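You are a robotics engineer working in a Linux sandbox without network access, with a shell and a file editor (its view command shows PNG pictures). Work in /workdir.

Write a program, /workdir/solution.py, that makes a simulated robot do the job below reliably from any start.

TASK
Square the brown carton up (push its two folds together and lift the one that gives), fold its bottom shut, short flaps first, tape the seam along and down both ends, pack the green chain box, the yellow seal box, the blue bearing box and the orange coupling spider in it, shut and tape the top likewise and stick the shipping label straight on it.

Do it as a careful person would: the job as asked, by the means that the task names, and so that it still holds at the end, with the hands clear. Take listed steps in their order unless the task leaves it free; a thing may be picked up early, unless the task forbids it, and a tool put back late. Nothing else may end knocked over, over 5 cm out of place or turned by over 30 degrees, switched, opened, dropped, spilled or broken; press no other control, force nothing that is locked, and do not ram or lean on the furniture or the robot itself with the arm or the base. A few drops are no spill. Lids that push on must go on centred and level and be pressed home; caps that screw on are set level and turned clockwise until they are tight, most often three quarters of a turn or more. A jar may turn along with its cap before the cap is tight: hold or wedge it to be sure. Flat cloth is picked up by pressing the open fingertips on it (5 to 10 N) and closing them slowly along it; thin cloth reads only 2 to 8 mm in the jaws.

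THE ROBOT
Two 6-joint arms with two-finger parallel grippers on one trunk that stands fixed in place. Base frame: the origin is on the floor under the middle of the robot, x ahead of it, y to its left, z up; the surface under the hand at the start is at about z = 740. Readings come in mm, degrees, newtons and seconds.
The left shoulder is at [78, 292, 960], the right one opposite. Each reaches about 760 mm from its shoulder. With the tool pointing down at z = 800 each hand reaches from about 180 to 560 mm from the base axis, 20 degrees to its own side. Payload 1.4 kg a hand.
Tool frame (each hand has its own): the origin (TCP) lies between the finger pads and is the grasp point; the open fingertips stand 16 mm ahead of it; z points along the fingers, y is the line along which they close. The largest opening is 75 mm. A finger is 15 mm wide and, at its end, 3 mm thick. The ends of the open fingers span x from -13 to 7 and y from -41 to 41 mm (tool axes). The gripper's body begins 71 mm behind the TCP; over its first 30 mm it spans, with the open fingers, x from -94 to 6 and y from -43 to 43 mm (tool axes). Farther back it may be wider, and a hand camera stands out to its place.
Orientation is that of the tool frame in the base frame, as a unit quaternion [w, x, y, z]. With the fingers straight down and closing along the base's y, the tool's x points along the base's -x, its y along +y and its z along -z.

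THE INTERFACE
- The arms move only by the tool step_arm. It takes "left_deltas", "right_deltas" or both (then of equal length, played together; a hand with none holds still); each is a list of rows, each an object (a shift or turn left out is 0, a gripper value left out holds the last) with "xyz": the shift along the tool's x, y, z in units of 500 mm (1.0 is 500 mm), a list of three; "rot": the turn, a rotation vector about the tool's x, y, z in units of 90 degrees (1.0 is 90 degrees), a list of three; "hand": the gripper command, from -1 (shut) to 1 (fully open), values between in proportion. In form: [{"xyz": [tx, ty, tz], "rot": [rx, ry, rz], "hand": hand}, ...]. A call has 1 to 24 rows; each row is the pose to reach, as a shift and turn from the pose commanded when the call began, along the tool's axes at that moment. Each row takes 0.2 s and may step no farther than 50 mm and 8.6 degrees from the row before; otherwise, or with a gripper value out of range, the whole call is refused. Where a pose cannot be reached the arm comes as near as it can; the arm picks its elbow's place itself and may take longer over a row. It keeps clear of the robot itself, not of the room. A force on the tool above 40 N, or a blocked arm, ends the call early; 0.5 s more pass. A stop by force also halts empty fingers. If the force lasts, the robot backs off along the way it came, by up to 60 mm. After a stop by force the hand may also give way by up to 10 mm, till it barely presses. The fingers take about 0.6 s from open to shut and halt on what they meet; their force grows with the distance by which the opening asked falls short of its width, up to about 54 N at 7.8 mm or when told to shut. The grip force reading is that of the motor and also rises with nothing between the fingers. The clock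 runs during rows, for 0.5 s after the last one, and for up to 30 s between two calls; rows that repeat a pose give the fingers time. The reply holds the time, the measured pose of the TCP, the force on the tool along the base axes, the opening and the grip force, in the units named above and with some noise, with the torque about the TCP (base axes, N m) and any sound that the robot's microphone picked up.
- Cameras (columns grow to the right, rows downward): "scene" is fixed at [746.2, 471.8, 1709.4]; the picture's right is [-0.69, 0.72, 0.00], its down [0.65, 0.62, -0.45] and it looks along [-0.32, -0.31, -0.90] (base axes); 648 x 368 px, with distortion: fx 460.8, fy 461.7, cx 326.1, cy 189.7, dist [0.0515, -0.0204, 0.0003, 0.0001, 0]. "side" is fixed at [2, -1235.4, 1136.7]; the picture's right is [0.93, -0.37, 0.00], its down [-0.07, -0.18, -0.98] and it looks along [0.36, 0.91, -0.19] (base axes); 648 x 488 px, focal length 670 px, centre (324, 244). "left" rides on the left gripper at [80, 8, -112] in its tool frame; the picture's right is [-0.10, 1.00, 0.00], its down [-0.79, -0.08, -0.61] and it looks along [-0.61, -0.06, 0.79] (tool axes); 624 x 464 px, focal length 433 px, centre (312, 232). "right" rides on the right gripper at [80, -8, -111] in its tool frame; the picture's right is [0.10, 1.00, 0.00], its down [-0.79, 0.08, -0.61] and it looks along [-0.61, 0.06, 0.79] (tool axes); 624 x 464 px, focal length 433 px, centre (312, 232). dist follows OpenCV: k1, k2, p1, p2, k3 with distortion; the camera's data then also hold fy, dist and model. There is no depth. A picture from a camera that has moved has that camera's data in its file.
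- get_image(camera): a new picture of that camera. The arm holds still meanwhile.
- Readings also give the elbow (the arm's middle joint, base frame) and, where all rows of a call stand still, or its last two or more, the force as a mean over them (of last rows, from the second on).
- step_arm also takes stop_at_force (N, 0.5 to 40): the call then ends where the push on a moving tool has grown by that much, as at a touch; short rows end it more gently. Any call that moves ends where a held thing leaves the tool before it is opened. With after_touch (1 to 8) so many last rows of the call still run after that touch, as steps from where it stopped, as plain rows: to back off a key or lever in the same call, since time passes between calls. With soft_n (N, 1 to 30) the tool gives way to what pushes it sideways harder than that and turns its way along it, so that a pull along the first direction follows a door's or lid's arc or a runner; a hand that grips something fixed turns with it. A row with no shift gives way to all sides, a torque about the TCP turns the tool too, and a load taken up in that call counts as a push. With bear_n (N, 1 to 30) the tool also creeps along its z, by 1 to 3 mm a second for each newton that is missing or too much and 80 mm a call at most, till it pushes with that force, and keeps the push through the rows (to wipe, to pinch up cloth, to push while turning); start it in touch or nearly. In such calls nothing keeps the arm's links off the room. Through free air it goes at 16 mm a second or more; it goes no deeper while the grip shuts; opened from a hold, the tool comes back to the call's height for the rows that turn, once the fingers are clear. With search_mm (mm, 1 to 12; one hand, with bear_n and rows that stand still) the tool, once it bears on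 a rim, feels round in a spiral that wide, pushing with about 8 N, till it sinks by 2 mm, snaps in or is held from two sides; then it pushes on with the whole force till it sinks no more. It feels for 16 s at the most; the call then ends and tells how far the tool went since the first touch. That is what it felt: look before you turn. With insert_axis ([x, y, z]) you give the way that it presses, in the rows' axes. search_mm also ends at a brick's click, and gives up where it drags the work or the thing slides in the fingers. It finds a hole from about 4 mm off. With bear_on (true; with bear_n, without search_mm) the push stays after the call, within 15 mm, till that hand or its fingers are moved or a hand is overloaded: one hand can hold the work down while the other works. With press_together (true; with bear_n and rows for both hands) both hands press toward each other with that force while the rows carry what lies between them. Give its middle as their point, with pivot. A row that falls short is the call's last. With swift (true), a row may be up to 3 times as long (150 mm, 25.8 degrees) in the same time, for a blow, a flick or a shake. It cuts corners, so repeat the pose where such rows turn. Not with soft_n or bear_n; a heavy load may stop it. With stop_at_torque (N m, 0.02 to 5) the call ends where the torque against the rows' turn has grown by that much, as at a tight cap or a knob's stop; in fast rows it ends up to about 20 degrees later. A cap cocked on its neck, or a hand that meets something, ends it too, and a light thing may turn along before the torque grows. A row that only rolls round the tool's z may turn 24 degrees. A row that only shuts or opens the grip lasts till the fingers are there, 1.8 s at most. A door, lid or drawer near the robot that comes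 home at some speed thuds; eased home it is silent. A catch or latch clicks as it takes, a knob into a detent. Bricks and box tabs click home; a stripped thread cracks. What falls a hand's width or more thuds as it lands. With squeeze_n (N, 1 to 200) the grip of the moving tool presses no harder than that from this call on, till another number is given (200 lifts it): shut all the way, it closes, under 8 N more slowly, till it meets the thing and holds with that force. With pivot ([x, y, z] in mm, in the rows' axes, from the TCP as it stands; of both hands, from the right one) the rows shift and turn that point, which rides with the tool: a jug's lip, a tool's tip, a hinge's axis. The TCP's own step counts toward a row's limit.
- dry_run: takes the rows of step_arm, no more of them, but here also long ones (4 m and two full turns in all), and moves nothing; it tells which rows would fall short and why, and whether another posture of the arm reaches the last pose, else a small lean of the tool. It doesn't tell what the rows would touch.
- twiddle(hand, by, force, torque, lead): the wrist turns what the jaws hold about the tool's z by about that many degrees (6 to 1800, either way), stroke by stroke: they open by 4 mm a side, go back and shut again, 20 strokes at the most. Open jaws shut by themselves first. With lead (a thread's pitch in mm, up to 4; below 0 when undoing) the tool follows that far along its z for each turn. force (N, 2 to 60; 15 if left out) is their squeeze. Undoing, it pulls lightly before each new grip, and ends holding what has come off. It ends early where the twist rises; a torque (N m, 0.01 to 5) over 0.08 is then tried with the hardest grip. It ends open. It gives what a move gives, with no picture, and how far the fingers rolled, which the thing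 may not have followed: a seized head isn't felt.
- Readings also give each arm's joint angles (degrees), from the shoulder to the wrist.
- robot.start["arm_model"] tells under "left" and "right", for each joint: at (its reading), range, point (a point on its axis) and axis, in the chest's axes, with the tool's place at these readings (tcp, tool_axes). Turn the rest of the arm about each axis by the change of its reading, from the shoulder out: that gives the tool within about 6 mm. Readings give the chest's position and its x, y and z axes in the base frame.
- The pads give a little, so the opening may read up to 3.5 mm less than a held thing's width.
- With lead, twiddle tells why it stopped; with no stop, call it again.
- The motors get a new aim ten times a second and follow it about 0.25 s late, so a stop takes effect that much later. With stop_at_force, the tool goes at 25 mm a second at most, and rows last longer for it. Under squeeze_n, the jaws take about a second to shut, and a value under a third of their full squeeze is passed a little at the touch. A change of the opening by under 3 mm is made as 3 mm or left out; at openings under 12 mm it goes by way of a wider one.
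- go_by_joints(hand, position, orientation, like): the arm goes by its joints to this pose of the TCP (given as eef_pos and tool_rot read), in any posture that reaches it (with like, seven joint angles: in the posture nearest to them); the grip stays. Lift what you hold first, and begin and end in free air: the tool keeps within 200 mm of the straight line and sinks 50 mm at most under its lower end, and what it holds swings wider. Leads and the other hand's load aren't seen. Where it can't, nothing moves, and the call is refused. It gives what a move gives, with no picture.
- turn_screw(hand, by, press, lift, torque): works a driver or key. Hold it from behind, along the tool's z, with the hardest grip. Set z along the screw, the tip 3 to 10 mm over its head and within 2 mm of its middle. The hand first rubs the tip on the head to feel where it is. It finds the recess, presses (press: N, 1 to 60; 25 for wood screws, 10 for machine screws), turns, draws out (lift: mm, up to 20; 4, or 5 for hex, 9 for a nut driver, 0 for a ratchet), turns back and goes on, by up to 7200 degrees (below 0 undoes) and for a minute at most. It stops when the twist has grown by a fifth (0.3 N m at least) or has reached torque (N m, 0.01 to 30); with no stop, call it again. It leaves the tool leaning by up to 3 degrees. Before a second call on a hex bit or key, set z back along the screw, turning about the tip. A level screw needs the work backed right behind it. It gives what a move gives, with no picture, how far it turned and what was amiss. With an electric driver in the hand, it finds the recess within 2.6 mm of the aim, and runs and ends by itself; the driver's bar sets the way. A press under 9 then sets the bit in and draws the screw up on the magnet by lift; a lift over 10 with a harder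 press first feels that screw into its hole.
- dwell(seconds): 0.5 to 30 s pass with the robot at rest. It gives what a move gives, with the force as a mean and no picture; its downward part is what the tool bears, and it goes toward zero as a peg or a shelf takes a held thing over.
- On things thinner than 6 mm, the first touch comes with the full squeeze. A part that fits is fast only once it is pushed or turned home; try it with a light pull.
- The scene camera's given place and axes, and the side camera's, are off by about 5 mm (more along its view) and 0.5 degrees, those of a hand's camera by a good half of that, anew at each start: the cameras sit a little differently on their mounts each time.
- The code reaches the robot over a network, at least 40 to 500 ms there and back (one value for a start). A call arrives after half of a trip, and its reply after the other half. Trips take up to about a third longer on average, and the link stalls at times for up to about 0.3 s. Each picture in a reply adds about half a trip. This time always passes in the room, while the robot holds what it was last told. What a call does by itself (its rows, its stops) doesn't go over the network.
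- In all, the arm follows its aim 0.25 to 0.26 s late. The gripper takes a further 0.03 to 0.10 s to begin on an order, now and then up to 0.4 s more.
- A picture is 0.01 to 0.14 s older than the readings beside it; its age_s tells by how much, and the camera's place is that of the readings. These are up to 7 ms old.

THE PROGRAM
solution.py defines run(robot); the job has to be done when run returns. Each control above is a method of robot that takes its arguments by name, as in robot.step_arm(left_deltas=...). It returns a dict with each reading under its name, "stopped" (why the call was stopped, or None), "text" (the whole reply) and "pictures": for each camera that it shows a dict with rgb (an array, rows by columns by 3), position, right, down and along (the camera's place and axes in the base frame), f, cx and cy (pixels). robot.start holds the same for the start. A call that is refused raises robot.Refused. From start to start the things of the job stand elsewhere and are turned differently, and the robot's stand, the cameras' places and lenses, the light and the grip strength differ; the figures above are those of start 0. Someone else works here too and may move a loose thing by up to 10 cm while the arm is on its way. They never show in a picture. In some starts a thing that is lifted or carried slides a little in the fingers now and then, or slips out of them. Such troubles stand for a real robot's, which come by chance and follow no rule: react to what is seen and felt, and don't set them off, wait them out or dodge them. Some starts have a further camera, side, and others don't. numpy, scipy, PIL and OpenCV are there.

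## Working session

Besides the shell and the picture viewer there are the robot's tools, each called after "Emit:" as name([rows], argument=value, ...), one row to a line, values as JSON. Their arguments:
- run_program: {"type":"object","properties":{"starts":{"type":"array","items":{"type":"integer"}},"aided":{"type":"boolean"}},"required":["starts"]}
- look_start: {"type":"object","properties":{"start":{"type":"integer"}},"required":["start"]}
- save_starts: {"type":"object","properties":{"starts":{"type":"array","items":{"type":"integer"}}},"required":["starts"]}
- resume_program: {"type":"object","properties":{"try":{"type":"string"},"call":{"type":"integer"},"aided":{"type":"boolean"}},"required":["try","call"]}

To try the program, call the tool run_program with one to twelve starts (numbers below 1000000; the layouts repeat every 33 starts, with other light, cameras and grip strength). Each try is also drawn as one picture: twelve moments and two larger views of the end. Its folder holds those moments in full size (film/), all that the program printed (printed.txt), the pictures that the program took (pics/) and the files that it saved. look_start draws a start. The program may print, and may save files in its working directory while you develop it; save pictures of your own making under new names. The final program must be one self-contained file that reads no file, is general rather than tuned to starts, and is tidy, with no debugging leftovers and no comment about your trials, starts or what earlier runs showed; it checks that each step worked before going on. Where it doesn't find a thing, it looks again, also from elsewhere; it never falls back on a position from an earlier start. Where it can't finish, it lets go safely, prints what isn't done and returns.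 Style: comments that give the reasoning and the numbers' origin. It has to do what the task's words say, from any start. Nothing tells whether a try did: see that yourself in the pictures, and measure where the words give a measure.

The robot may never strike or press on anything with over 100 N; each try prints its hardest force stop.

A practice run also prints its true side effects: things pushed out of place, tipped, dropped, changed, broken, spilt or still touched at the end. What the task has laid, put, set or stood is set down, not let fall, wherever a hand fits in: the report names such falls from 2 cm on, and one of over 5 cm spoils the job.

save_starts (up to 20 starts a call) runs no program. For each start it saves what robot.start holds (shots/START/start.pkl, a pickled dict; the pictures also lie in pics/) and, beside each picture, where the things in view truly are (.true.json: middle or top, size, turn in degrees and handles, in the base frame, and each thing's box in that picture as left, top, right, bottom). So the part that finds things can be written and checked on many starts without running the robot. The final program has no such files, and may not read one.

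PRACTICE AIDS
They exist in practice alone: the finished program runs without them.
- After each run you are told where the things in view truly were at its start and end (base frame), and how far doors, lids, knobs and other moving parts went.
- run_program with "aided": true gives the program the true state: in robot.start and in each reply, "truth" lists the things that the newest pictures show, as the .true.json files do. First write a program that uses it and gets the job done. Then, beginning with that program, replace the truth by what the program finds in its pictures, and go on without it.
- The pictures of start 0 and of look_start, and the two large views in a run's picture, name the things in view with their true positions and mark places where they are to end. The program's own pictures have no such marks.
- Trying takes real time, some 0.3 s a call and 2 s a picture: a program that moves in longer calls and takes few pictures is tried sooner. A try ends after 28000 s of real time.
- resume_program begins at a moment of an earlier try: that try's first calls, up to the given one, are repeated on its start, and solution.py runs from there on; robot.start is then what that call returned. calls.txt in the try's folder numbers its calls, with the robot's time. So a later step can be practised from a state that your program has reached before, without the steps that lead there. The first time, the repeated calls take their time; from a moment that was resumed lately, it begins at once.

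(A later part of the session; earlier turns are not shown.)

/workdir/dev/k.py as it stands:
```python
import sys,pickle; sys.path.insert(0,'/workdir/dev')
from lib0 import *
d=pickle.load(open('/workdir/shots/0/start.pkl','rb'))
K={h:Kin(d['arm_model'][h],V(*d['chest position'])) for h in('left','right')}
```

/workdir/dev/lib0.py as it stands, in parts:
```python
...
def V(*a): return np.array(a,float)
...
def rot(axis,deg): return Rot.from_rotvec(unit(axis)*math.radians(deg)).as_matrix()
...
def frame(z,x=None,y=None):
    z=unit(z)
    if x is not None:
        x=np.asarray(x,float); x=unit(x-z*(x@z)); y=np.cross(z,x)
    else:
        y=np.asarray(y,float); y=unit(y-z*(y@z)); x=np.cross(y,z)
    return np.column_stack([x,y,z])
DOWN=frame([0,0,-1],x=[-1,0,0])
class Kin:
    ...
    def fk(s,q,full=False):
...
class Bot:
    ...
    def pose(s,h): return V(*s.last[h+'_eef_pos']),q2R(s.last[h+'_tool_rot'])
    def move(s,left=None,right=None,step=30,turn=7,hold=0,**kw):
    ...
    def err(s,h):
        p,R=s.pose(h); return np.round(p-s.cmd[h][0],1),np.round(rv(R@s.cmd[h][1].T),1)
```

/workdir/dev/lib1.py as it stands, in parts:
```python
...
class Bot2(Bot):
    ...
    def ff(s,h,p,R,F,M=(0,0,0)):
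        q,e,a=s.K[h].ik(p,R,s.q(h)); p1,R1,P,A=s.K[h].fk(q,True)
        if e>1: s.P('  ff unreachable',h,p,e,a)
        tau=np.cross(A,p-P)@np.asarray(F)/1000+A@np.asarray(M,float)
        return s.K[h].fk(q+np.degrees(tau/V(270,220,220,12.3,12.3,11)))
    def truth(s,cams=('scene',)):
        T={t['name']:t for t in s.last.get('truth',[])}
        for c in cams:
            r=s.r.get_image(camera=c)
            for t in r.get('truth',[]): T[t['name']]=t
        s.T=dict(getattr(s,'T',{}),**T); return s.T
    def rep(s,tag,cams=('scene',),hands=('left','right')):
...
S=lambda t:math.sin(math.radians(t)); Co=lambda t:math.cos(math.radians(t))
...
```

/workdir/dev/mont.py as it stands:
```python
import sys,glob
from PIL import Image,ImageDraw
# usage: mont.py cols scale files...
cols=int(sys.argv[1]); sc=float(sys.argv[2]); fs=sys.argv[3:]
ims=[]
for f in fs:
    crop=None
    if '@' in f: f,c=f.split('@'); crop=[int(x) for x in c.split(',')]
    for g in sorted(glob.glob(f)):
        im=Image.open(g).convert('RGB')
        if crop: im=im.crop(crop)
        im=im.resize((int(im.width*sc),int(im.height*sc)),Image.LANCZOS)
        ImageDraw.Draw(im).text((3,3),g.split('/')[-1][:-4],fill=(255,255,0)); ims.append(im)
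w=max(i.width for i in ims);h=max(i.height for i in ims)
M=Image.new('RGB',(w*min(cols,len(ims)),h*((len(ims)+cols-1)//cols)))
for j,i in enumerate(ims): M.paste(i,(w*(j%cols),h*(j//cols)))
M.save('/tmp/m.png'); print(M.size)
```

Emit:
run_program(starts=[1], aided=true)

```text
start 1: the program ran to its end; ended at 71 s after 43 calls; force stops 0; side effects: sp bearing is still touched; picture: runs/010_start1/film.png
truly, at the start (base frame, mm): brown carton middle [352.0, 144.0, 742.0], turned -84.0 degrees; green chain box middle [525.0, 297.0, 752.0], turned -163.0 degrees; brown carton inside top [307.0, 140.0, 818.0], turned -84.0 degrees; yellow seal box middle [315.0, 507.0, 755.0], turned 119.0 degrees; blue bearing box middle [373.0, 340.0, 750.0], turned 1.0 degrees; orange coupling spider middle [498.0, 421.0, 749.0], turned 128.0 degrees; shipping label middle [388.0, -412.0, 815.0], turned -95.0 degrees; brown carton back bottom flap middle [278.0, -14.0, 751.0], turned to 0.0 degrees (shut 90.0, open 0.0); brown carton right bottom flap middle [285.0, -43.0, 744.0], turned to -0.0 degrees (shut 90.0, open 0.0); brown carton back wall middle [366.0, -5.0, 751.0], turned to 178.0 degrees (shut 90.0, open 0.0); brown carton front bottom flap middle [263.0, 136.0, 742.0], turned to 0.0 degrees (shut 90.0, open 0.0); brown carton right wall middle [369.0, -35.0, 744.0], turned to 2.0 degrees (shut 90.0, open 0.0); brown carton left bottom flap middle [264.0, 166.0, 748.0], turned to 0.0 degrees (shut 90.0, open 0.0); brown carton left wall middle [349.0, 174.0, 748.0], turned to 2.0 degrees (shut 90.0, open 0.0); brown carton back top flap middle [455.0, 4.0, 751.0], turned to 0.0 degrees (shut 90.0, open 0.0); brown carton right top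 flap middle [454.0, -27.0, 744.0], turned to -0.0 degrees (shut 90.0, open 0.0)
truly, at the end (base frame, mm): brown carton middle [353.0, 141.0, 742.0], turned -85.0 degrees; green chain box middle [525.0, 297.0, 752.0], turned -163.0 degrees; brown carton inside top [308.0, 137.0, 818.0], turned -85.0 degrees; yellow seal box middle [315.0, 507.0, 755.0], turned 119.0 degrees; blue bearing box middle [373.0, 349.0, 750.0], turned 2.0 degrees; orange coupling spider middle [498.0, 421.0, 749.0], turned 128.0 degrees; shipping label middle [388.0, -412.0, 815.0], turned -95.0 degrees; brown carton left wall middle [348.0, 199.0, 802.0], turned to 49.7 degrees (shut 90.0, open 0.0); brown carton right wall middle [366.0, -14.0, 800.0], turned to 49.7 degrees (shut 90.0, open 0.0); brown carton left bottom flap middle [263.0, 191.0, 802.0], turned to 0.0 degrees (shut 90.0, open 0.0); brown carton left top flap middle [432.0, 206.0, 802.0], turned to 0.0 degrees (shut 90.0, open 0.0); brown carton back wall middle [361.0, 44.0, 860.0], turned to 130.3 degrees (shut 90.0, open 0.0); brown carton right top flap middle [451.0, -6.0, 800.0], turned to -0.0 degrees (shut 90.0, open 0.0); brown carton right bottom flap middle [281.0, -21.0, 800.0], turned to 0.2 degrees (shut 90.0, open 0.0); brown carton front bottom flap middle [264.0, 133.0, 742.0], turned to 0.4 degrees (shut 90.0, open 0.0); brown carton front top flap middle [441.0, 149.0, 742.0], turned to -0.0 degrees (shut 90.0, open 0.0)
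truly, parts that move: brown carton back bottom flap turns from 90 (shut) to 0 (open) degrees: 0 at the start, 0 to 0 on the way, 0 at the end; brown carton right bottom flap turns from 90 (shut) to 0 (open) degrees: -0 at the start, -0 to 0.2 on the way, 0.2 at the end; brown carton back wall turns from 90 (shut) to 0 (open) degrees: 178 at the start, 73.3 to 178 on the way, 130.3 at the end; brown carton front bottom flap turns from 90 (shut) to 0 (open) degrees: 0 at the start, 0 to 0.4 on the way, 0.4 at the end; brown carton right wall turns from 90 (shut) to 0 (open) degrees: 2 at the start, 2 to 106.7 on the way, 49.7 at the end; brown carton left bottom flap turns from 90 (shut) to 0 (open) degrees: 0 at the start, 0 to 0 on the way, 0 at the end; brown carton left wall turns from 90 (shut) to 0 (open) degrees: 2 at the start, 2 to 106.7 on the way, 49.7 at the end; brown carton back top flap turns from 90 (shut) to 0 (open) degrees: 0 at the start, 0 to 0 on the way, 0 at the end
```

```bash
cd /workdir; R=$(ls -d runs/* | tail -1); cut -c1-170 $R/log.txt | grep -v '^      '; python3 dev/mont.py 4 0.7 $(ls $R/pics/*right.png | tail -7| sed -n '1p;3p;5p;7p') $(ls $R/pics/*scene.png | tail -2) $(ls $R/pics/*side.png | tail -1) $(ls $R/pics/*left.png | tail -1)
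```

```text
[7s] touch: C[352,144,742] yaw-85 tilt0 lw=2.0 | L e[-1,6,-4] F[0,7,1] g0 | R e[0,-5,-4] F[2,-5,1] g0
[8s] lifted: C[354,143,754] yaw-85 tilt2 lw=2.0 | L e[1,9,-9] F[-1,6,-1] g0 | R e[0,-9,-9] F[1,-6,-1] g0
[10s] F10: C[353,144,754] yaw-85 tilt2 lw=2.0 | L e[1,15,-13] F[-1,10,-1] g0 | R e[0,-14,-13] F[2,-10,-2] g0
[12s] F13: C[354,144,754] yaw-85 tilt2 lw=2.0 | L e[1,20,-18] F[0,14,-2] g0 | R e[2,-18,-16] F[0,-13,-1] g0
[13s] F16: C[355,144,753] yaw-85 tilt2 lw=2.0 | L e[3,25,-22] F[-2,16,0] g0 | R e[3,-22,-20] F[0,-16,0] g0
[14s] F19: C[354,144,749] yaw-85 tilt3 lw=7.5 | L e[2,28,-27] F[0,18,0] g0 | R e[3,-26,-25] F[1,-18,1] g0
[16s] th15: C[352,144,742] yaw-84 tilt0 lw=14.2 | L e[-1,26,-27] F[-3,14,0] g0 | R e[3,-22,-21] F[2,-16,0] g0
[18s] th25: C[351,145,742] yaw-84 tilt0 lw=22.9 | L e[-2,19,-20] F[-2,10,0] g0 | R e[2,-14,-12] F[2,-11,2] g0
[20s] th40: C[351,146,742] yaw-84 tilt0 lw=36.8 | L e[-2,12,-11] F[0,7,0] g0 | R e[0,-8,-7] F[1,-8,3] g0
[22s] th60: C[351,147,742] yaw-84 tilt0 lw=58.5 | L e[-1,10,-9] F[-1,6,1] g0 | R e[-1,-5,0] F[1,-7,5] g0
[24s] th80: C[352,145,744] yaw-84 tilt1 lw=83.0 | L e[0,7,-6] F[-2,5,5] g0 | R e[-1,2,5] F[-2,-3,4] g0
[26s] th90: C[353,142,746] yaw-85 tilt2 lw=95.3 | L e[0,5,-3] F[1,3,5] g0 | R e[-2,2,5] F[-2,-2,5] g0
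[28s] th100: C[353,140,748] yaw-85 tilt3 lw=106.7 | L e[1,2,0] F[-2,3,6] g0 | R e[-2,1,5] F[-2,-1,3] g0
[30s] th95: C[353,140,748] yaw-85 tilt3 lw=102.7 | L e[0,-2,8] F[-3,1,11] g0 | R e[1,4,4] F[2,1,3] g0
[31s] th90: C[353,140,748] yaw-85 tilt3 lw=97.6 | L e[0,-2,8] F[-3,2,10] g0 | R e[0,4,4] F[1,1,3] g0
[33s] th85: C[353,140,748] yaw-85 tilt3 lw=92.0 | L e[0,-2,8] F[-2,1,10] g0 | R e[0,3,5] F[3,0,4] g0
[34s] th80: C[353,140,747] yaw-85 tilt3 lw=87.6 | L e[0,-2,8] F[-2,1,10] g0 | R e[0,5,5] F[2,0,4] g0
[36s] th70: C[353,140,747] yaw-85 tilt3 lw=77.0 | L e[0,-2,8] F[-2,2,10] g0 | R e[-1,4,6] F[0,-1,3] g0
[38s] th60: C[353,140,747] yaw-85 tilt3 lw=66.5 | L e[0,-2,8] F[-2,1,10] g0 | R e[-2,4,7] F[0,-3,4] g0
[40s] released: C[353,141,742] yaw-85 tilt0 lw=49.7 | L e[1,-6,9] F[0,-4,6] g0 | R e[0,0,-1] F[-2,1,0] g0
[46s] 5s: C[353,141,742] yaw-85 tilt0 lw=49.7 | L e[1,-6,9] F[-1,-3,6] g0 | R e[0,0,-1] F[-2,0,0] g0
[71s] 30s: C[353,141,742] yaw-85 tilt0 lw=49.7 | L e[1,-5,9] F[-1,-3,8] g0 | R e[0,0,-1] F[-2,0,0] g0
(1812, 682)
```

View /tmp/m.png

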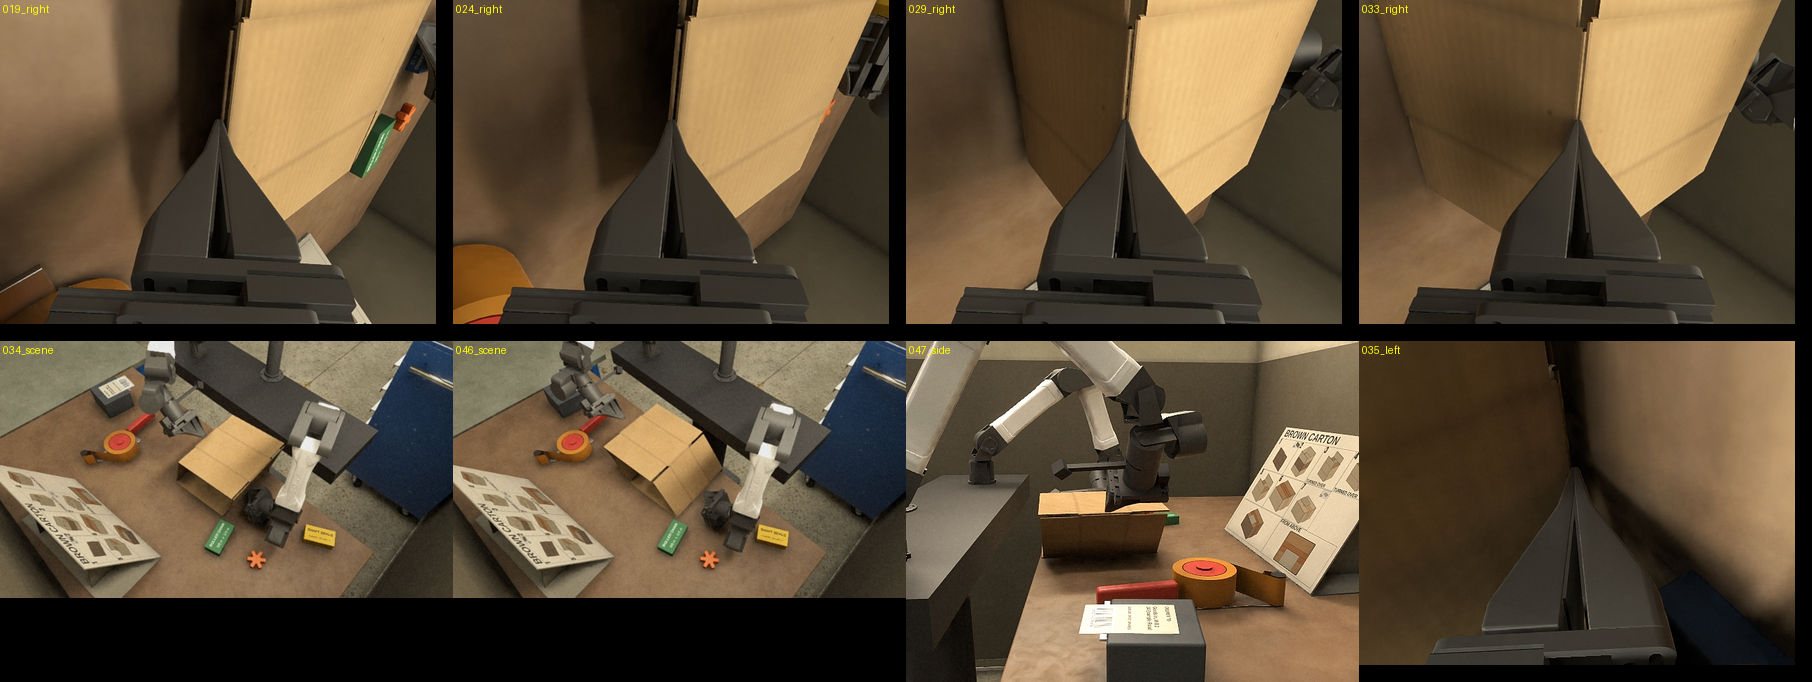

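```bash
cd /workdir
cat > dev/aik.py <<'EOF'
import numpy as np
RNG=np.array([[-148,173],[-88,118],[2,175],[-88,88],[2,178],[-118,118]],float)
def aik(h,p,R):
    """vectorised closed-form IK; returns q (...,6), margin (deg; negative = infeasible)"""
    p=np.asarray(p,float); sg=-1 if h=='left' else 1
    x,y,z=R[...,:,0],R[...,:,1],R[...,:,2]
    W=p-166.3*z-44*x-np.array([60,-300*sg,960])
    az=np.arctan2(W[...,1],W[...,0]); r=np.hypot(W[...,0],W[...,1])
    er=np.stack([np.cos(az),np.sin(az),az*0],-1); et=np.stack([-np.sin(az),np.cos(az),az*0],-1)
    zr=(z*er).sum(-1); zt=(z*et).sum(-1)
    yaw=np.arcsin(np.clip(zt,-1,1)); phi=np.arctan2(-z[...,2],zr)
    dn=-(er*np.sin(phi)[...,None]); dn[...,2]=-np.cos(phi)
    roll=np.arctan2(-(dn*y).sum(-1),(dn*x).sum(-1))
    a=r-20-74*np.cos(phi); b=W[...,2]+74*np.sin(phi)
    L1,L2=264,np.hypot(245,60); D=np.hypot(a,b); c=(D*D-L1*L1-L2*L2)/(2*L1*L2)
    e=np.arccos(np.clip(c,-1,1)); q2=np.arctan2(a,b)-np.arctan2(L2*np.sin(e),L1+L2*np.cos(e))
    q4=e+np.arctan2(60,245); q5=phi-q2-(q4-np.pi/2)
    q=np.degrees(np.stack([az*sg,q2,q4,q5,np.pi/2+yaw*sg,roll*sg],-1))
    m=np.minimum(q-RNG[:,0],RNG[:,1]-q).min(-1)
    m=np.minimum(m,(L1+L2-D)*1.0)
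    return q,m
EOF
cat > /tmp/s.py <<'EOF'
import sys; sys.path.insert(0,'/workdir/dev')
from k import *; from aik import *
np.set_printoptions(precision=0,suppress=True,linewidth=200)
for h in K:
    q=V(20,30,80,40,120,-50); print(aik(h,*K[h].fk(q)))
Z=V(0,0,1)
def gunpose(roller,d,lam,al,gx=-100):
    l=math.radians(lam); xg=-Z*math.cos(l)-d*math.sin(l); zg=np.cross(Z,d); G=np.column_stack([xg,np.cross(zg,xg),zg])
    a=math.radians(al); Rt=frame([math.sin(a),0,-math.cos(a)],x=[-math.cos(a),0,-math.sin(a)])
    return roller+G@(V(gx,-24,0)-V(108,-60,0)),G@Rt
for top in (922,851):
  for C in (V(380,0,0),V(450,0,0),V(520,0,0),V(450,100,0),V(520,100,0)):
    res=[]
    for al in range(-20,70,10):
      for psi in range(0,360,10):
        d=rot(Z,psi)@V(1,0,0); ms=[]
        for s,z,lams in ((-120,-45,(-20,-10,0)),(-120,12,(-20,-10,0,10,20)),(-40,12,(-10,0,10,20,30,40)),(120,12,(40,50,60,70)),(120,-50,(55,)),(120,-50,(35,))):
            P=[gunpose(C+d*s+Z*(top+z),d,l,al) for l in lams]
            ms.append(aik('right',np.array([p[0] for p in P]),np.array([p[1] for p in P]))[1].max())
        res.append((round(min(ms)),al,psi))
    res.sort(reverse=True); print(top,C[:2],res[:9])
EOF
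python3 /tmp/s.py
```

```text
(array([ 20.,  30.,  80.,  40.,  60., -50.]), np.float64(47.97619830729744))
(array([ 20.,  30.,  80.,  40.,  60., -50.]), np.float64(47.96104424116069))
922 [380.   0.] [(-10, 20, 190), (-12, 10, 190), (-17, 30, 180), (-17, 20, 180), (-20, 40, 180), (-25, 20, 170), (-27, 30, 170), (-29, 10, 180), (-29, -10, 160)]
922 [450.   0.] [(-20, 30, 170), (-21, 20, 170), (-25, 20, 180), (-26, 10, 180), (-28, 30, 160), (-29, -20, 140), (-31, 40, 170), (-31, -10, 160), (-31, -10, 150)]
922 [520.   0.] [(-23, 30, 160), (-30, 30, 150), (-30, 20, 160), (-31, -10, 150), (-31, -20, 140), (-32, -10, 160), (-32, -20, 130), (-34, 40, 150), (-34, -10, 140)]
922 [450. 100.] [(-24, 30, 170), (-29, -20, 150), (-32, -10, 170), (-32, -10, 160), (-33, 30, 160), (-33, 20, 170), (-33, -20, 140), (-34, -10, 150), (-35, -20, 160)]
922 [520. 100.] [(-31, -10, 160), (-32, -20, 150), (-32, -20, 140), (-34, -10, 150), (-35, -20, 160), (-36, -10, 140), (-36, -20, 130), (-37, 30, 160), (-38, 40, 150)]
851 [380.   0.] [(-11, 30, 190), (-14, 20, 190), (-17, 30, 180), (-17, 20, 180), (-19, 40, 190), (-20, 40, 180), (-25, 20, 170), (-27, 30, 170), (-29, 50, 180)]
851 [450.   0.] [(-11, 20, 180), (-20, 30, 170), (-21, 20, 170), (-22, 40, 170), (-24, 30, 180), (-26, 50, 170), (-26, 10, 180), (-28, 30, 160), (-29, -20, 140)]
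851 [520.   0.] [(-20, 20, 170), (-23, 30, 160), (-25, 40, 160), (-30, 30, 150), (-30, 20, 160), (-31, -10, 150), (-31, -20, 140), (-32, -10, 160), (-32, -20, 130)]
851 [450. 100.] [(-23, 20, 180), (-24, 30, 170), (-27, 40, 170), (-29, -20, 150), (-32, -10, 170), (-32, -10, 160), (-33, 30, 160), (-33, 20, 170), (-33, -20, 140)]
851 [520. 100.] [(-30, 30, 160), (-31, -10, 160), (-32, -20, 150), (-32, -20, 140), (-34, -10, 150), (-35, 20, 170), (-35, -20, 160), (-36, -10, 140), (-36, -20, 130)]
```

```bash
cd /workdir; sed -i 's/np.pi\/2+yaw\*sg/np.pi\/2-yaw*sg/' dev/aik.py
cat > dev/b.sh <<'EOF'
#!/bin/bash
cd /workdir; cat dev/lib0.py dev/aik.py dev/lib1.py $1 > solution.py; python3 -c "import ast;ast.parse(open('solution.py').read())"
EOF
cat >> dev/lib1.py <<'EOF'
def gunframe(d,lam):
    xg=-Z*Co(lam)-d*S(lam); zg=np.cross(Z,d); return np.column_stack([xg,np.cross(zg,xg),zg])
def grasp(al): return frame([S(al),0,-Co(al)],x=[-Co(al),0,-S(al)])
EOF
cat > /tmp/s.py <<'EOF'
import sys; sys.path.insert(0,'/workdir/dev')
for f in('lib0','aik','lib1'): exec(open(f'/workdir/dev/{f}.py').read())
for al in (30,45,55):
  for psi in (150,165,180,195,210):
    d=rot(Z,psi)@V(1,0,0); o=f'{al} {psi}: '
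    for s in (-60,60):
      for lam in (-30,-15,0,20,45,70):
        G=gunframe(d,lam); p=V(380,-20,764)+d*s+G@(V(-90,-24,-5)-V(108,-60,0))
        o+='%4d'%aik('right',p,G@grasp(al))[1]
      o+=' |'
    print(o)
EOF
python3 /tmp/s.py
```

```text
30 150:  -43 -40 -36 -29 -16 -12 | -59 -53 -48 -41 -28  -5 |
30 165:  -21 -22 -21 -17  -7 -25 | -35 -35 -33 -28 -17 -25 |
30 180:  -23   0  -1  -1   4 -26 |  -5  -9 -10 -10  -4 -69 |
30 195:  -94 -26  21  21  21  -9 |  -1  20  19  18   5 -79 |
30 210: -147 -85 -15  26  20  13 | -34  -9  13  26  18   7 |
45 150:  -24 -27 -29 -29 -23  -6 | -41 -43 -44 -45 -43 -34 |
45 165:   -7 -11 -13 -14  -9  -9 | -18 -23 -26 -28 -26 -12 |
45 180:  -63   5   3   1   3 -23 |   3  -1  -5  -8  -9 -43 |
45 195: -120 -47  19  19  19 -16 | -24  14  18  15   4-148 |
45 210: -165 -94 -14  38  35  12 | -48 -10  16  40  19  -7 |
55 150:  -17 -23 -27 -30 -31 -20 | -32 -38 -43 -49 -57 -52 |
55 165:  -24  -7 -11 -14 -14  -1 | -12 -18 -24 -30 -35 -35 |
55 180:  -86 -11   3   0   1 -14 |   0   0  -4 -10 -14  -9 |
55 195: -137 -61  12  17  17 -18 | -26   8  16  13   6-135 |
55 210: -177-101 -16  35  36   3 | -60 -13  16  38  15 -76 |
```

```bash
cd /workdir; cat >> dev/lib1.py <<'EOF'
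def goto(b,h,p,R,g=None):
    q,m=aik(h,np.asarray(p,float),R)
    if m<0: b.P('  goto margin',h,m,q)
    q0=b.q(h); n=max(1,int(abs(q-q0).max()/5)+1); b.cmd[h]=b.pose(h)
    return b.move(**{h:[b.K[h].fk(q0+(q-q0)*k/n)+(g,) for k in range(1,n)]+[(p,R,g)]},step=48,turn=8.4)
EOF
cat > dev/e2.py <<'EOF'
def main(robot,b):
    b.move(right=([400,-250,930],DOWN),left=([330,150,850],DOWN,40)); T=b.truth(('scene','right'))
    g=T['red tape gun']; b.P(g); G=rot(Z,g['yaw']); H=V(*g['handles'][0])
    al=45; Rt=grasp(al); grip=H+G@V(22,0,-5)    # handle middle is at gun x=-122
    b.move(left=([330,150,772],DOWN,40)); b.move(left=([330,150,760],DOWN,40),step=4); b.rep('hold',())
    R=G@Rt
    goto(b,'right',grip-R[:,2]*70,R,60); b.move(right=(grip,R,60),step=10,hold=2); b.rep('at gun',('right',))
    b.move(right=(None,None,0),hold=5); b.rep('shut',('right',))
    b.move(right=(grip+Z*100,None),step=10,hold=3); b.rep('lifted',('right','side')); b.P(b.last['right_force'],b.last['right_torque'],b.err('right'),b.T['red tape gun'])
    d=rot(Z,205)@V(1,0,0)
    def gp(s,z,lam):
        G=gunframe(d,lam); return V(390,-20,752+12+z)+d*s+G@(V(-100,-24,-5)-V(108,-60,0)),G@Rt
    b.move(right=(grip+Z*220+V(-30,0,0),None))
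    goto(b,'right',*gp(-50,100,20)); b.rep('over',('right','side','scene')); b.P(b.err('right'),b.T['red tape gun'])
    for z in (50,30,20,10,0,-10):
        b.move(right=gp(-50,z,20),step=8,hold=2); b.rep(f'z{z}',('right','side') if z in(20,-10) else ()); b.P('     ',b.T['red tape gun']['foot_top_z'],b.last['right_torque'])
    for s in (-20,10,40):
        b.move(right=gp(s,-10,20),step=6,hold=2); b.rep(f's{s}',('right','side','scene')); b.P('     ',b.T['red tape gun']['foot_top_z'],b.last['right_torque'])
    b.move(right=gp(60,40,20),step=6,hold=2); b.rep(f'up',('right','side','scene'))
    b.P(b.last['text']); b.P(list(b.T))
EOF
dev/b.sh dev/e2.py
```

```text
(no output)
```

Emit:
run_program(starts=[1], aided=true)

```text
start 1: the program ran to its end; ended at 46 s after 44 calls; force stops 0; side effects: sp carton left is still touched; sp gun is still touched; picture: runs/011_start1/film.png
truly, at the start (base frame, mm): brown carton middle [352.0, 144.0, 742.0], turned -84.0 degrees; green chain box middle [525.0, 297.0, 752.0], turned -163.0 degrees; brown carton inside top [307.0, 140.0, 818.0], turned -84.0 degrees; yellow seal box middle [315.0, 507.0, 755.0], turned 119.0 degrees; blue bearing box middle [373.0, 340.0, 750.0], turned 1.0 degrees; orange coupling spider middle [498.0, 421.0, 749.0], turned 128.0 degrees; shipping label middle [388.0, -412.0, 815.0], turned -95.0 degrees; brown carton back bottom flap middle [278.0, -14.0, 751.0], turned to 0.0 degrees (shut 90.0, open 0.0); brown carton right bottom flap middle [285.0, -43.0, 744.0], turned to -0.0 degrees (shut 90.0, open 0.0); brown carton back wall middle [366.0, -5.0, 751.0], turned to 178.0 degrees (shut 90.0, open 0.0); brown carton front bottom flap middle [263.0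, 136.0, 742.0], turned to 0.0 degrees (shut 90.0, open 0.0); brown carton right wall middle [369.0, -35.0, 744.0], turned to 2.0 degrees (shut 90.0, open 0.0); brown carton left bottom flap middle [264.0, 166.0, 748.0], turned to 0.0 degrees (shut 90.0, open 0.0); brown carton left wall middle [349.0, 174.0, 748.0], turned to 2.0 degrees (shut 90.0, open 0.0); brown carton back top flap middle [455.0, 4.0, 751.0], turned to 0.0 degrees (shut 90.0, open 0.0); brown carton right top flap middle [454.0, -27.0, 744.0], turned to -0.0 degrees (shut 90.0, open 0.0)
truly, at the end (base frame, mm): brown carton middle [351.0, 144.0, 742.0], turned -84.0 degrees; green chain box middle [525.0, 297.0, 752.0], turned -163.0 degrees; brown carton inside top [307.0, 139.0, 818.0], turned -84.0 degrees; yellow seal box middle [315.0, 507.0, 755.0], turned 119.0 degrees; blue bearing box middle [373.0, 340.0, 750.0], turned 1.0 degrees; orange coupling spider middle [498.0, 421.0, 749.0], turned 128.0 degrees; shipping label middle [388.0, -412.0, 815.0], turned -95.0 degrees; brown carton left wall middle [348.0, 174.0, 748.0], turned to 2.0 degrees (shut 90.0, open 0.0); brown carton left bottom flap middle [264.0, 165.0, 748.0], turned to 0.0 degrees (shut 90.0, open 0.0); brown carton front bottom flap middle [263.0, 135.0, 742.0], turned to 0.0 degrees (shut 90.0, open 0.0); red tape gun middle [347.0, -41.0, 947.0], turned 24.0 degrees; brown carton left top flap middle [433.0, 182.0, 748.0], turned to 0.0 degrees (shut 90.0, open 0.0); brown carton front top flap middle [439.0, 152.0, 742.0], turned to 0.0 degrees (shut 90.0, open 0.0); brown carton back wall middle [366.0, -6.0, 751.0], turned to 178.0 degrees (shut 90.0, open 0.0); brown carton back bottom flap middle [277.0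, -14.0, 751.0], turned to 0.0 degrees (shut 90.0, open 0.0); brown carton right wall middle [369.0, -36.0, 744.0], turned to 2.0 degrees (shut 90.0, open 0.0)
truly, parts that move: brown carton back bottom flap turns from 90 (shut) to 0 (open) degrees: 0 at the start, 0 to 0 on the way, 0 at the end; brown carton right bottom flap turns from 90 (shut) to 0 (open) degrees: -0 at the start, -0 to -0 on the way, -0 at the end; brown carton back wall turns from 90 (shut) to 0 (open) degrees: 178 at the start, 178 to 178 on the way, 178 at the end; brown carton front bottom flap turns from 90 (shut) to 0 (open) degrees: 0 at the start, 0 to 0 on the way, 0 at the end; brown carton right wall turns from 90 (shut) to 0 (open) degrees: 2 at the start, 2 to 2 on the way, 2 at the end; brown carton left bottom flap turns from 90 (shut) to 0 (open) degrees: 0 at the start, 0 to 0 on the way, 0 at the end; brown carton left wall turns from 90 (shut) to 0 (open) degrees: 2 at the start, 2 to 2 on the way, 2 at the end; brown carton back top flap turns from 90 (shut) to 0 (open) degrees: 0 at the start, 0 to 0 on the way, 0 at the end
```

```bash
cd /workdir; R=$(ls -d runs/* | tail -1); cut -c1-250 $R/log.txt | grep -v '^left_\|^right_\|^chest'; python3 dev/mont.py 4 0.7 $(ls $R/pics/*right.png | sed -n '4p;6p;8p;11p;12p') $(ls $R/pics/*side.png | sed -n '2p;5p;8p;9p') $(ls $R/pics/*scene.png | tail -3) 
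```

```text
{'name': 'red tape gun', 'centre': [499.0, -207.0, 769.0], 'size': [307.0, 125.0, 58.0], 'yaw': 9.0, 'tilt': 0, 'foot_top_z': [740.0, 798.0], 'handles': [[409.0, -239.0, 769.0]]}
[6s] hold: C[352,144,742] yaw-84 tilt0 lw=2.0 | L e[-1,0,6] F[1,1,15] g40 | R e[-2,-2,-1] F[-2,-1,0] g75
[12s] at gun: C[352,144,742] yaw-84 tilt0 lw=2.0 | L e[-1,0,6] F[2,2,14] g40 | R e[0,4,1] F[-2,0,1] g60
[15s] shut: C[351,144,742] yaw-84 tilt0 lw=2.0 | L e[-1,0,6] F[1,1,15] g40 | R e[1,4,1] F[-2,0,1] g22
[18s] lifted: C[351,144,742] yaw-84 tilt0 lw=2.0 | L e[-1,0,6] F[0,1,16] g40 | R e[-14,-1,-12] F[0,0,-6] g22
[-0.1, -0.5, -5.8] [-0.13, 0.36, 0.01] (array([-13.7,  -0.9, -12. ]), array([-0.9,  4.4,  0.4])) {'name': 'red tape gun', 'centre': [483.0, -209.0, 849.0], 'size': [307.0, 125.0, 58.0], 'yaw': 8.0, 'tilt': 4, 'foot_top_z': [808.0, 890.0], 'handles': 
[24s] over: C[351,144,742] yaw-84 tilt0 lw=2.0 | L e[-1,0,6] F[2,2,15] g40 | R e[5,-5,8] F[1,0,-4] g22
(array([ 5.3, -4.6,  8.3]), array([-2.2, -3.1, -1.6])) {'name': 'red tape gun', 'centre': [445.0, 0.0, 1014.0], 'size': [307.0, 125.0, 58.0], 'yaw': 21.0, 'tilt': 89, 'foot_top_z': [848.0, 1180.0], 'handles': [[399.0, -18.0, 1095.0]]}
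[27s] z50: C[351,144,742] yaw-84 tilt0 lw=2.0 | L e[-1,0,6] F[1,2,15] g40 | R e[9,-3,8] F[0,-1,-3] g22
      [798.0, 1130.0] [-0.09, 0.23, -0.01]
[29s] z30: C[351,144,742] yaw-84 tilt0 lw=2.0 | L e[-1,0,6] F[1,1,15] g40 | R e[11,-2,9] F[0,0,-3] g22
      [778.0, 1110.0] [-0.11, 0.21, 0.0]
[30s] z20: C[351,144,742] yaw-84 tilt0 lw=2.0 | L e[-1,0,6] F[1,1,14] g40 | R e[11,-2,8] F[0,0,-3] g22
      [768.0, 1099.0] [-0.1, 0.22, -0.01]
[32s] z10: C[351,144,742] yaw-84 tilt0 lw=2.0 | L e[-1,0,6] F[0,1,15] g40 | R e[12,-2,8] F[-1,0,-3] g22
      [757.0, 1089.0] [-0.13, 0.21, 0.0]
[33s] z0: C[351,144,742] yaw-84 tilt0 lw=2.0 | L e[-1,0,6] F[1,0,15] g40 | R e[14,-1,9] F[0,0,-3] g22
      [749.0, 1081.0] [-0.13, 0.26, 0.01]
[35s] z-10: C[351,144,742] yaw-84 tilt0 lw=2.0 | L e[-1,0,6] F[1,1,15] g40 | R e[15,2,16] F[0,0,1] g22
      [748.0, 1081.0] [-0.14, 0.04, -0.05]
[37s] s-20: C[351,144,742] yaw-84 tilt0 lw=2.0 | L e[-1,0,6] F[1,2,14] g40 | R e[18,3,16] F[2,1,0] g22
      [748.0, 1081.0] [-0.08, -0.11, -0.01]
[40s] s10: C[351,144,742] yaw-84 tilt0 lw=2.0 | L e[-1,0,6] F[1,2,15] g40 | R e[18,5,14] F[2,1,2] g22
      [748.0, 1081.0] [-0.05, -0.19, -0.04]
[42s] s40: C[351,144,742] yaw-84 tilt0 lw=2.0 | L e[-1,0,6] F[1,2,14] g40 | R e[18,5,14] F[2,2,0] g22
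      [748.0, 1081.0] [-0.06, -0.17, 0.01]
[46s] up: C[351,144,742] yaw-84 tilt0 lw=2.0 | L e[-1,0,6] F[1,1,15] g40 | R e[10,-1,1] F[0,0,-5] g22
time_s: 45.5
right joints allow a turn about the tool's z of: [30.0, -210.0]
['brown carton', 'green chain box', 'brown carton inside', 'yellow seal box', 'blue bearing box', 'orange coupling spider', 'shipping label', 'brown carton left wall', 'brown carton left bottom flap', 'brown carton front bottom flap', 'brown carton l
(1812, 1023)
```

View /tmp/m.png

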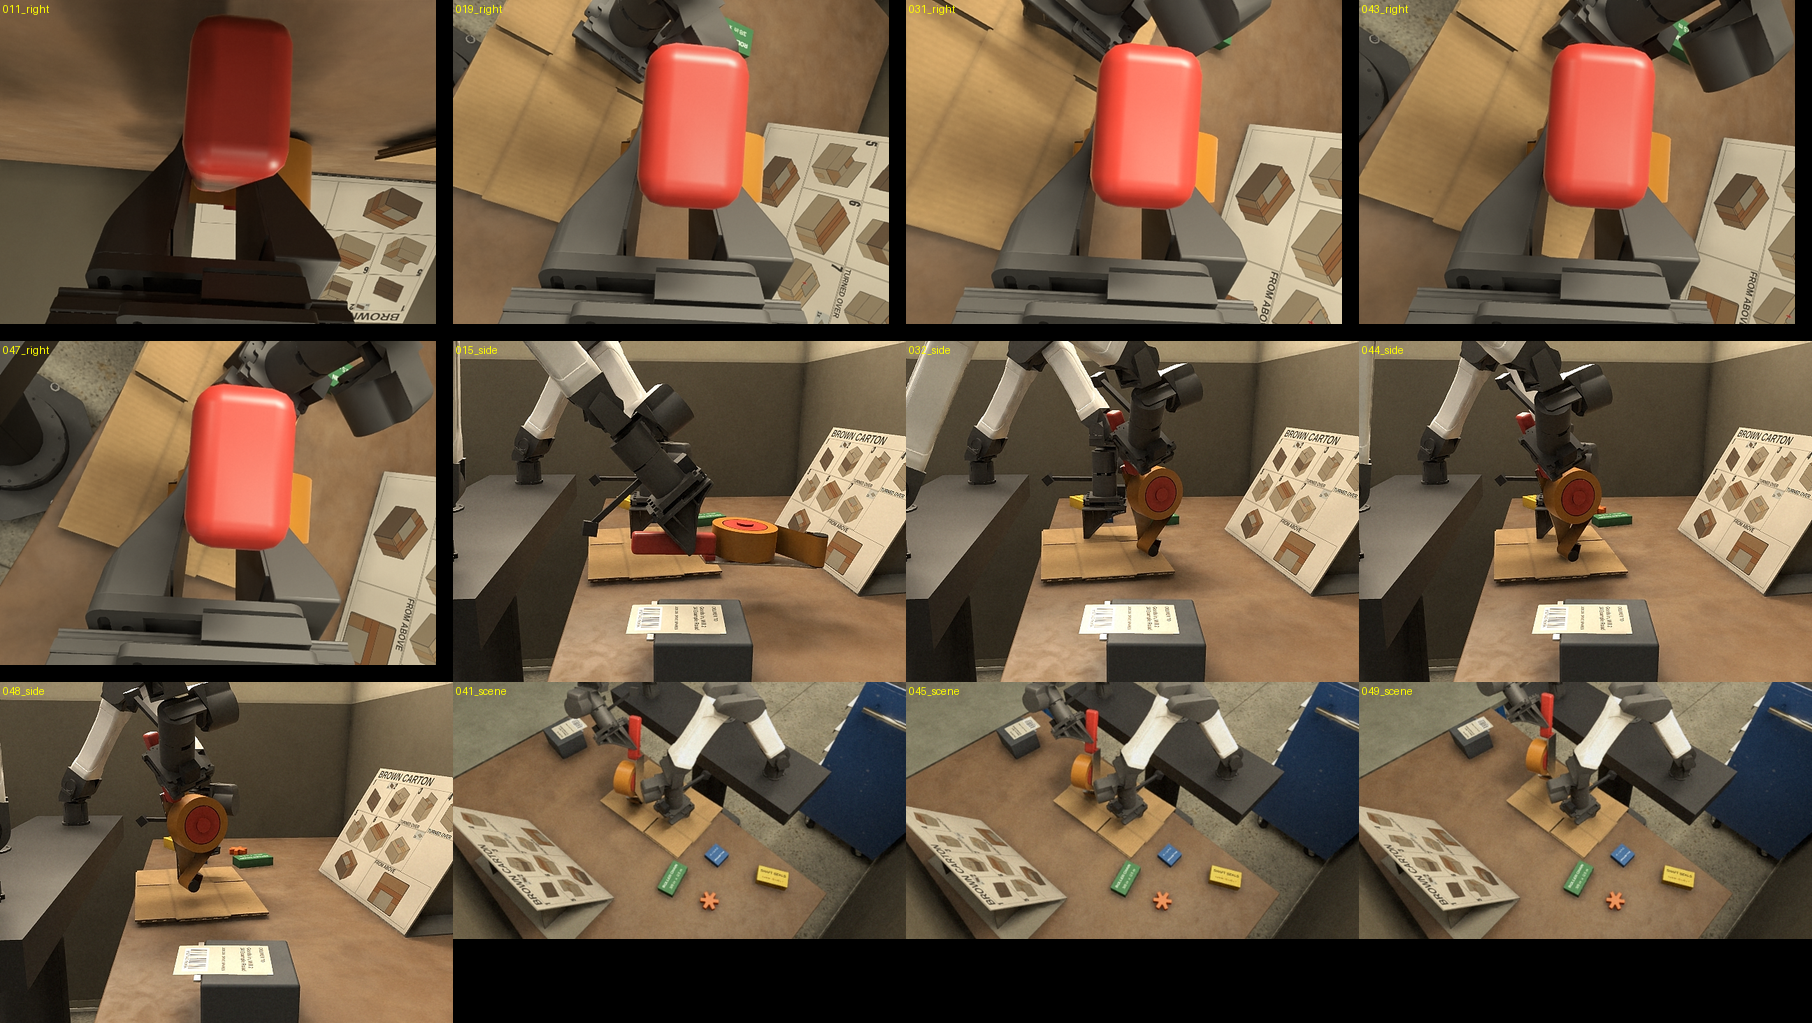

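```bash
cd /workdir
python3 - <<'EOF'
s=open('dev/e2.py').read()
a=s.index("    d=rot(Z,205)")
s=s[:a].replace("[330,150,850],DOWN","[380,130,850],RL").replace("[330,150,772],DOWN,40","[380,130,772],RL,75").replace("[330,150,760],DOWN,40","[380,130,760],RL,75").replace("    b.move(right=([400","    RL=frame([0,-.3,-1],x=[0,1,0])\n    b.move(right=([400")+'''    d=rot(Z,30)@V(1,0,0)
    def gp(s,z,lam,F=0):
        G=gunframe(d,lam); rl=V(380,-40,752+12+z)+d*s; p=rl+G@(V(-100,-24,-5)-V(108,-60,0)); com=rl+G@(V(0,-10,0)-V(108,-60,0))
        f1=-Z*F; f2=Z*4.1
        return b.ff('right',p,G@Rt,f1+f2,(np.cross(rl-p,f1)+np.cross(com-p,f2))/1000)
    b.move(right=(grip+Z*220+V(-30,0,0),None))
    goto(b,'right',*gp(-50,100,-20)); b.rep('over',('right','side','scene'))
    def rep(t,c=()):
        b.rep(t,c,('right',)); b.P('     ',b.T['red tape gun']['foot_top_z'],b.last['right_torque'],b.last['text'].split('chest axes')[-1][60:], [k for k in b.last if 'sound' in k or 'hear' in k])
    for lam,F in((-20,12),(-38,8)):
        b.move(right=gp(-50,25,lam),step=15)
        b.move(right=gp(-50,0,lam,2),step=5,hold=2); rep('touch')
        b.move(right=gp(-50,-3,lam,F),step=5,hold=4); rep('press',('left','side'))
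        b.move(right=gp(-10,-3,lam,F),step=5,hold=2); rep('roll',('left','side'))
        b.move(right=gp(20,-3,lam+15,F),step=5,hold=2); rep('roll')
        b.move(right=gp(30,25,lam+15,0),step=5,hold=2); rep('up',('left','side'))
EOF
python3 - <<'EOF'
s=open('/workdir/dev/e2.py').read()
a=s.index("    d=rot(Z,205)")
s=s[:a].replace("[330,150,850],DOWN","[380,130,850],RL").replace("[330,150,772],DOWN,40","[380,130,772],RL,75").replace("[330,150,760],DOWN,40","[380,130,760],RL,75").replace("    b.move(right=([400","    RL=frame([0,0,-1],x=[0,1,0])\n    b.move(right=([400")+'''    d=rot(Z,30)@V(1,0,0)
    def gp(s,z,lam,F=0):
        G=gunframe(d,lam); rl=V(380,-40,752+12+z)+d*s; p=rl+G@(V(-100,-24,-5)-V(108,-60,0)); com=rl+G@(V(0,-10,0)-V(108,-60,0))
        f1=-Z*F; f2=Z*4.1
        return b.ff('right',p,G@Rt,f1+f2,(np.cross(rl-p,f1)+np.cross(com-p,f2))/1000)
    b.move(right=(grip+Z*220+V(-30,0,0),None))
    goto(b,'right',*gp(-50,100,-20)); b.rep('over',('right','side','scene'))
    def rep(t,c=()):
        b.rep(t,c,('right',)); b.P('     ',b.T['red tape gun']['foot_top_z'],b.last['right_torque'],b.last['text'].split('chest axes')[-1][60:], [k for k in b.last if 'sound' in k or 'hear' in k])
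    for lam,F in((-20,12),(-38,8)):
        b.move(right=gp(-50,25,lam),step=15)
        b.move(right=gp(-50,0,lam,2),step=5,hold=2); rep('touch')
        b.move(right=gp(-50,-3,lam,F),step=5,hold=4); rep('press',('left','side'))
        b.move(right=gp(-10,-3,lam,F),step=5,hold=2); rep('roll',('left','side'))
        b.move(right=gp(20,-3,lam+15,F),step=5,hold=2); rep('roll')
        b.move(right=gp(30,25,lam+15,0),step=5,hold=2); rep('up',('left','side'))
'''
open('/workdir/dev/e2.py','w').write(s)
EOF
cat > /tmp/s.py <<'EOF'
import sys; sys.path.insert(0,'/workdir/dev')
for f in('lib0','aik','lib1'): exec(open(f'/workdir/dev/{f}.py').read())
for al in (45,):
  for psi in (0,15,30,45,60,75,90,210,225):
    d=rot(Z,psi)@V(1,0,0); o=f'{al} {psi}: '
    for s in (-50,30):
      for lam in (-40,-20,0,20,45):
        G=gunframe(d,lam); p=V(380,-40,764)+d*s+G@(V(-100,-24,-5)-V(108,-60,0))
        o+='%4d'%aik('right',p,G@grasp(al))[1]
      o+=' |'
    print(o)
EOF
python3 /tmp/s.py; dev/b.sh dev/e2.py
```

```text
45 0:  -14 -20 -46 -61-138 | -12 -25 -43-113-199 |
45 15:    4  -3 -20 -47-128 |   9  -4 -38 -98-196 |
45 30:   25  13  -4 -43-108 |  32  15 -14 -73-182 |
45 45:   21  34  12 -16 -79 |  31  38   6 -39-157 |
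45 60:   -1  26  27   3 -42 |  13  27  27 -20-120 |
45 75:  -11  -7  -1   5 -23 |   1   1   5   9 -71 |
45 90:  -32 -31 -27 -19  -5 | -17 -19 -16 -10 -23 |
45 210: -196-108 -16  35  33 |-118 -32   9  38  25 |
45 225: -223-140 -44  11  28 |-147 -68 -12  15  28 |  File "<stdin>", line 3
    s=s[:a].replace("[330,150,850],DOWN","[380,130,850],RL").replace("[330,150,772],DOWN,40","[380,130,772],RL,75").replace("[330,150,760],DOWN,40","[380,130,760],RL,75").replace("    b.move(right=([400","    RL=frame([0,-.3,-1],x=[0,1,0])\n    b.move(right=([400")+'''    d=rot(Z,30)@V(1,0,0)
                                                                                                                                                                                                                                                                          ^
SyntaxError: unterminated triple-quoted string literal (detected at line 18)
```

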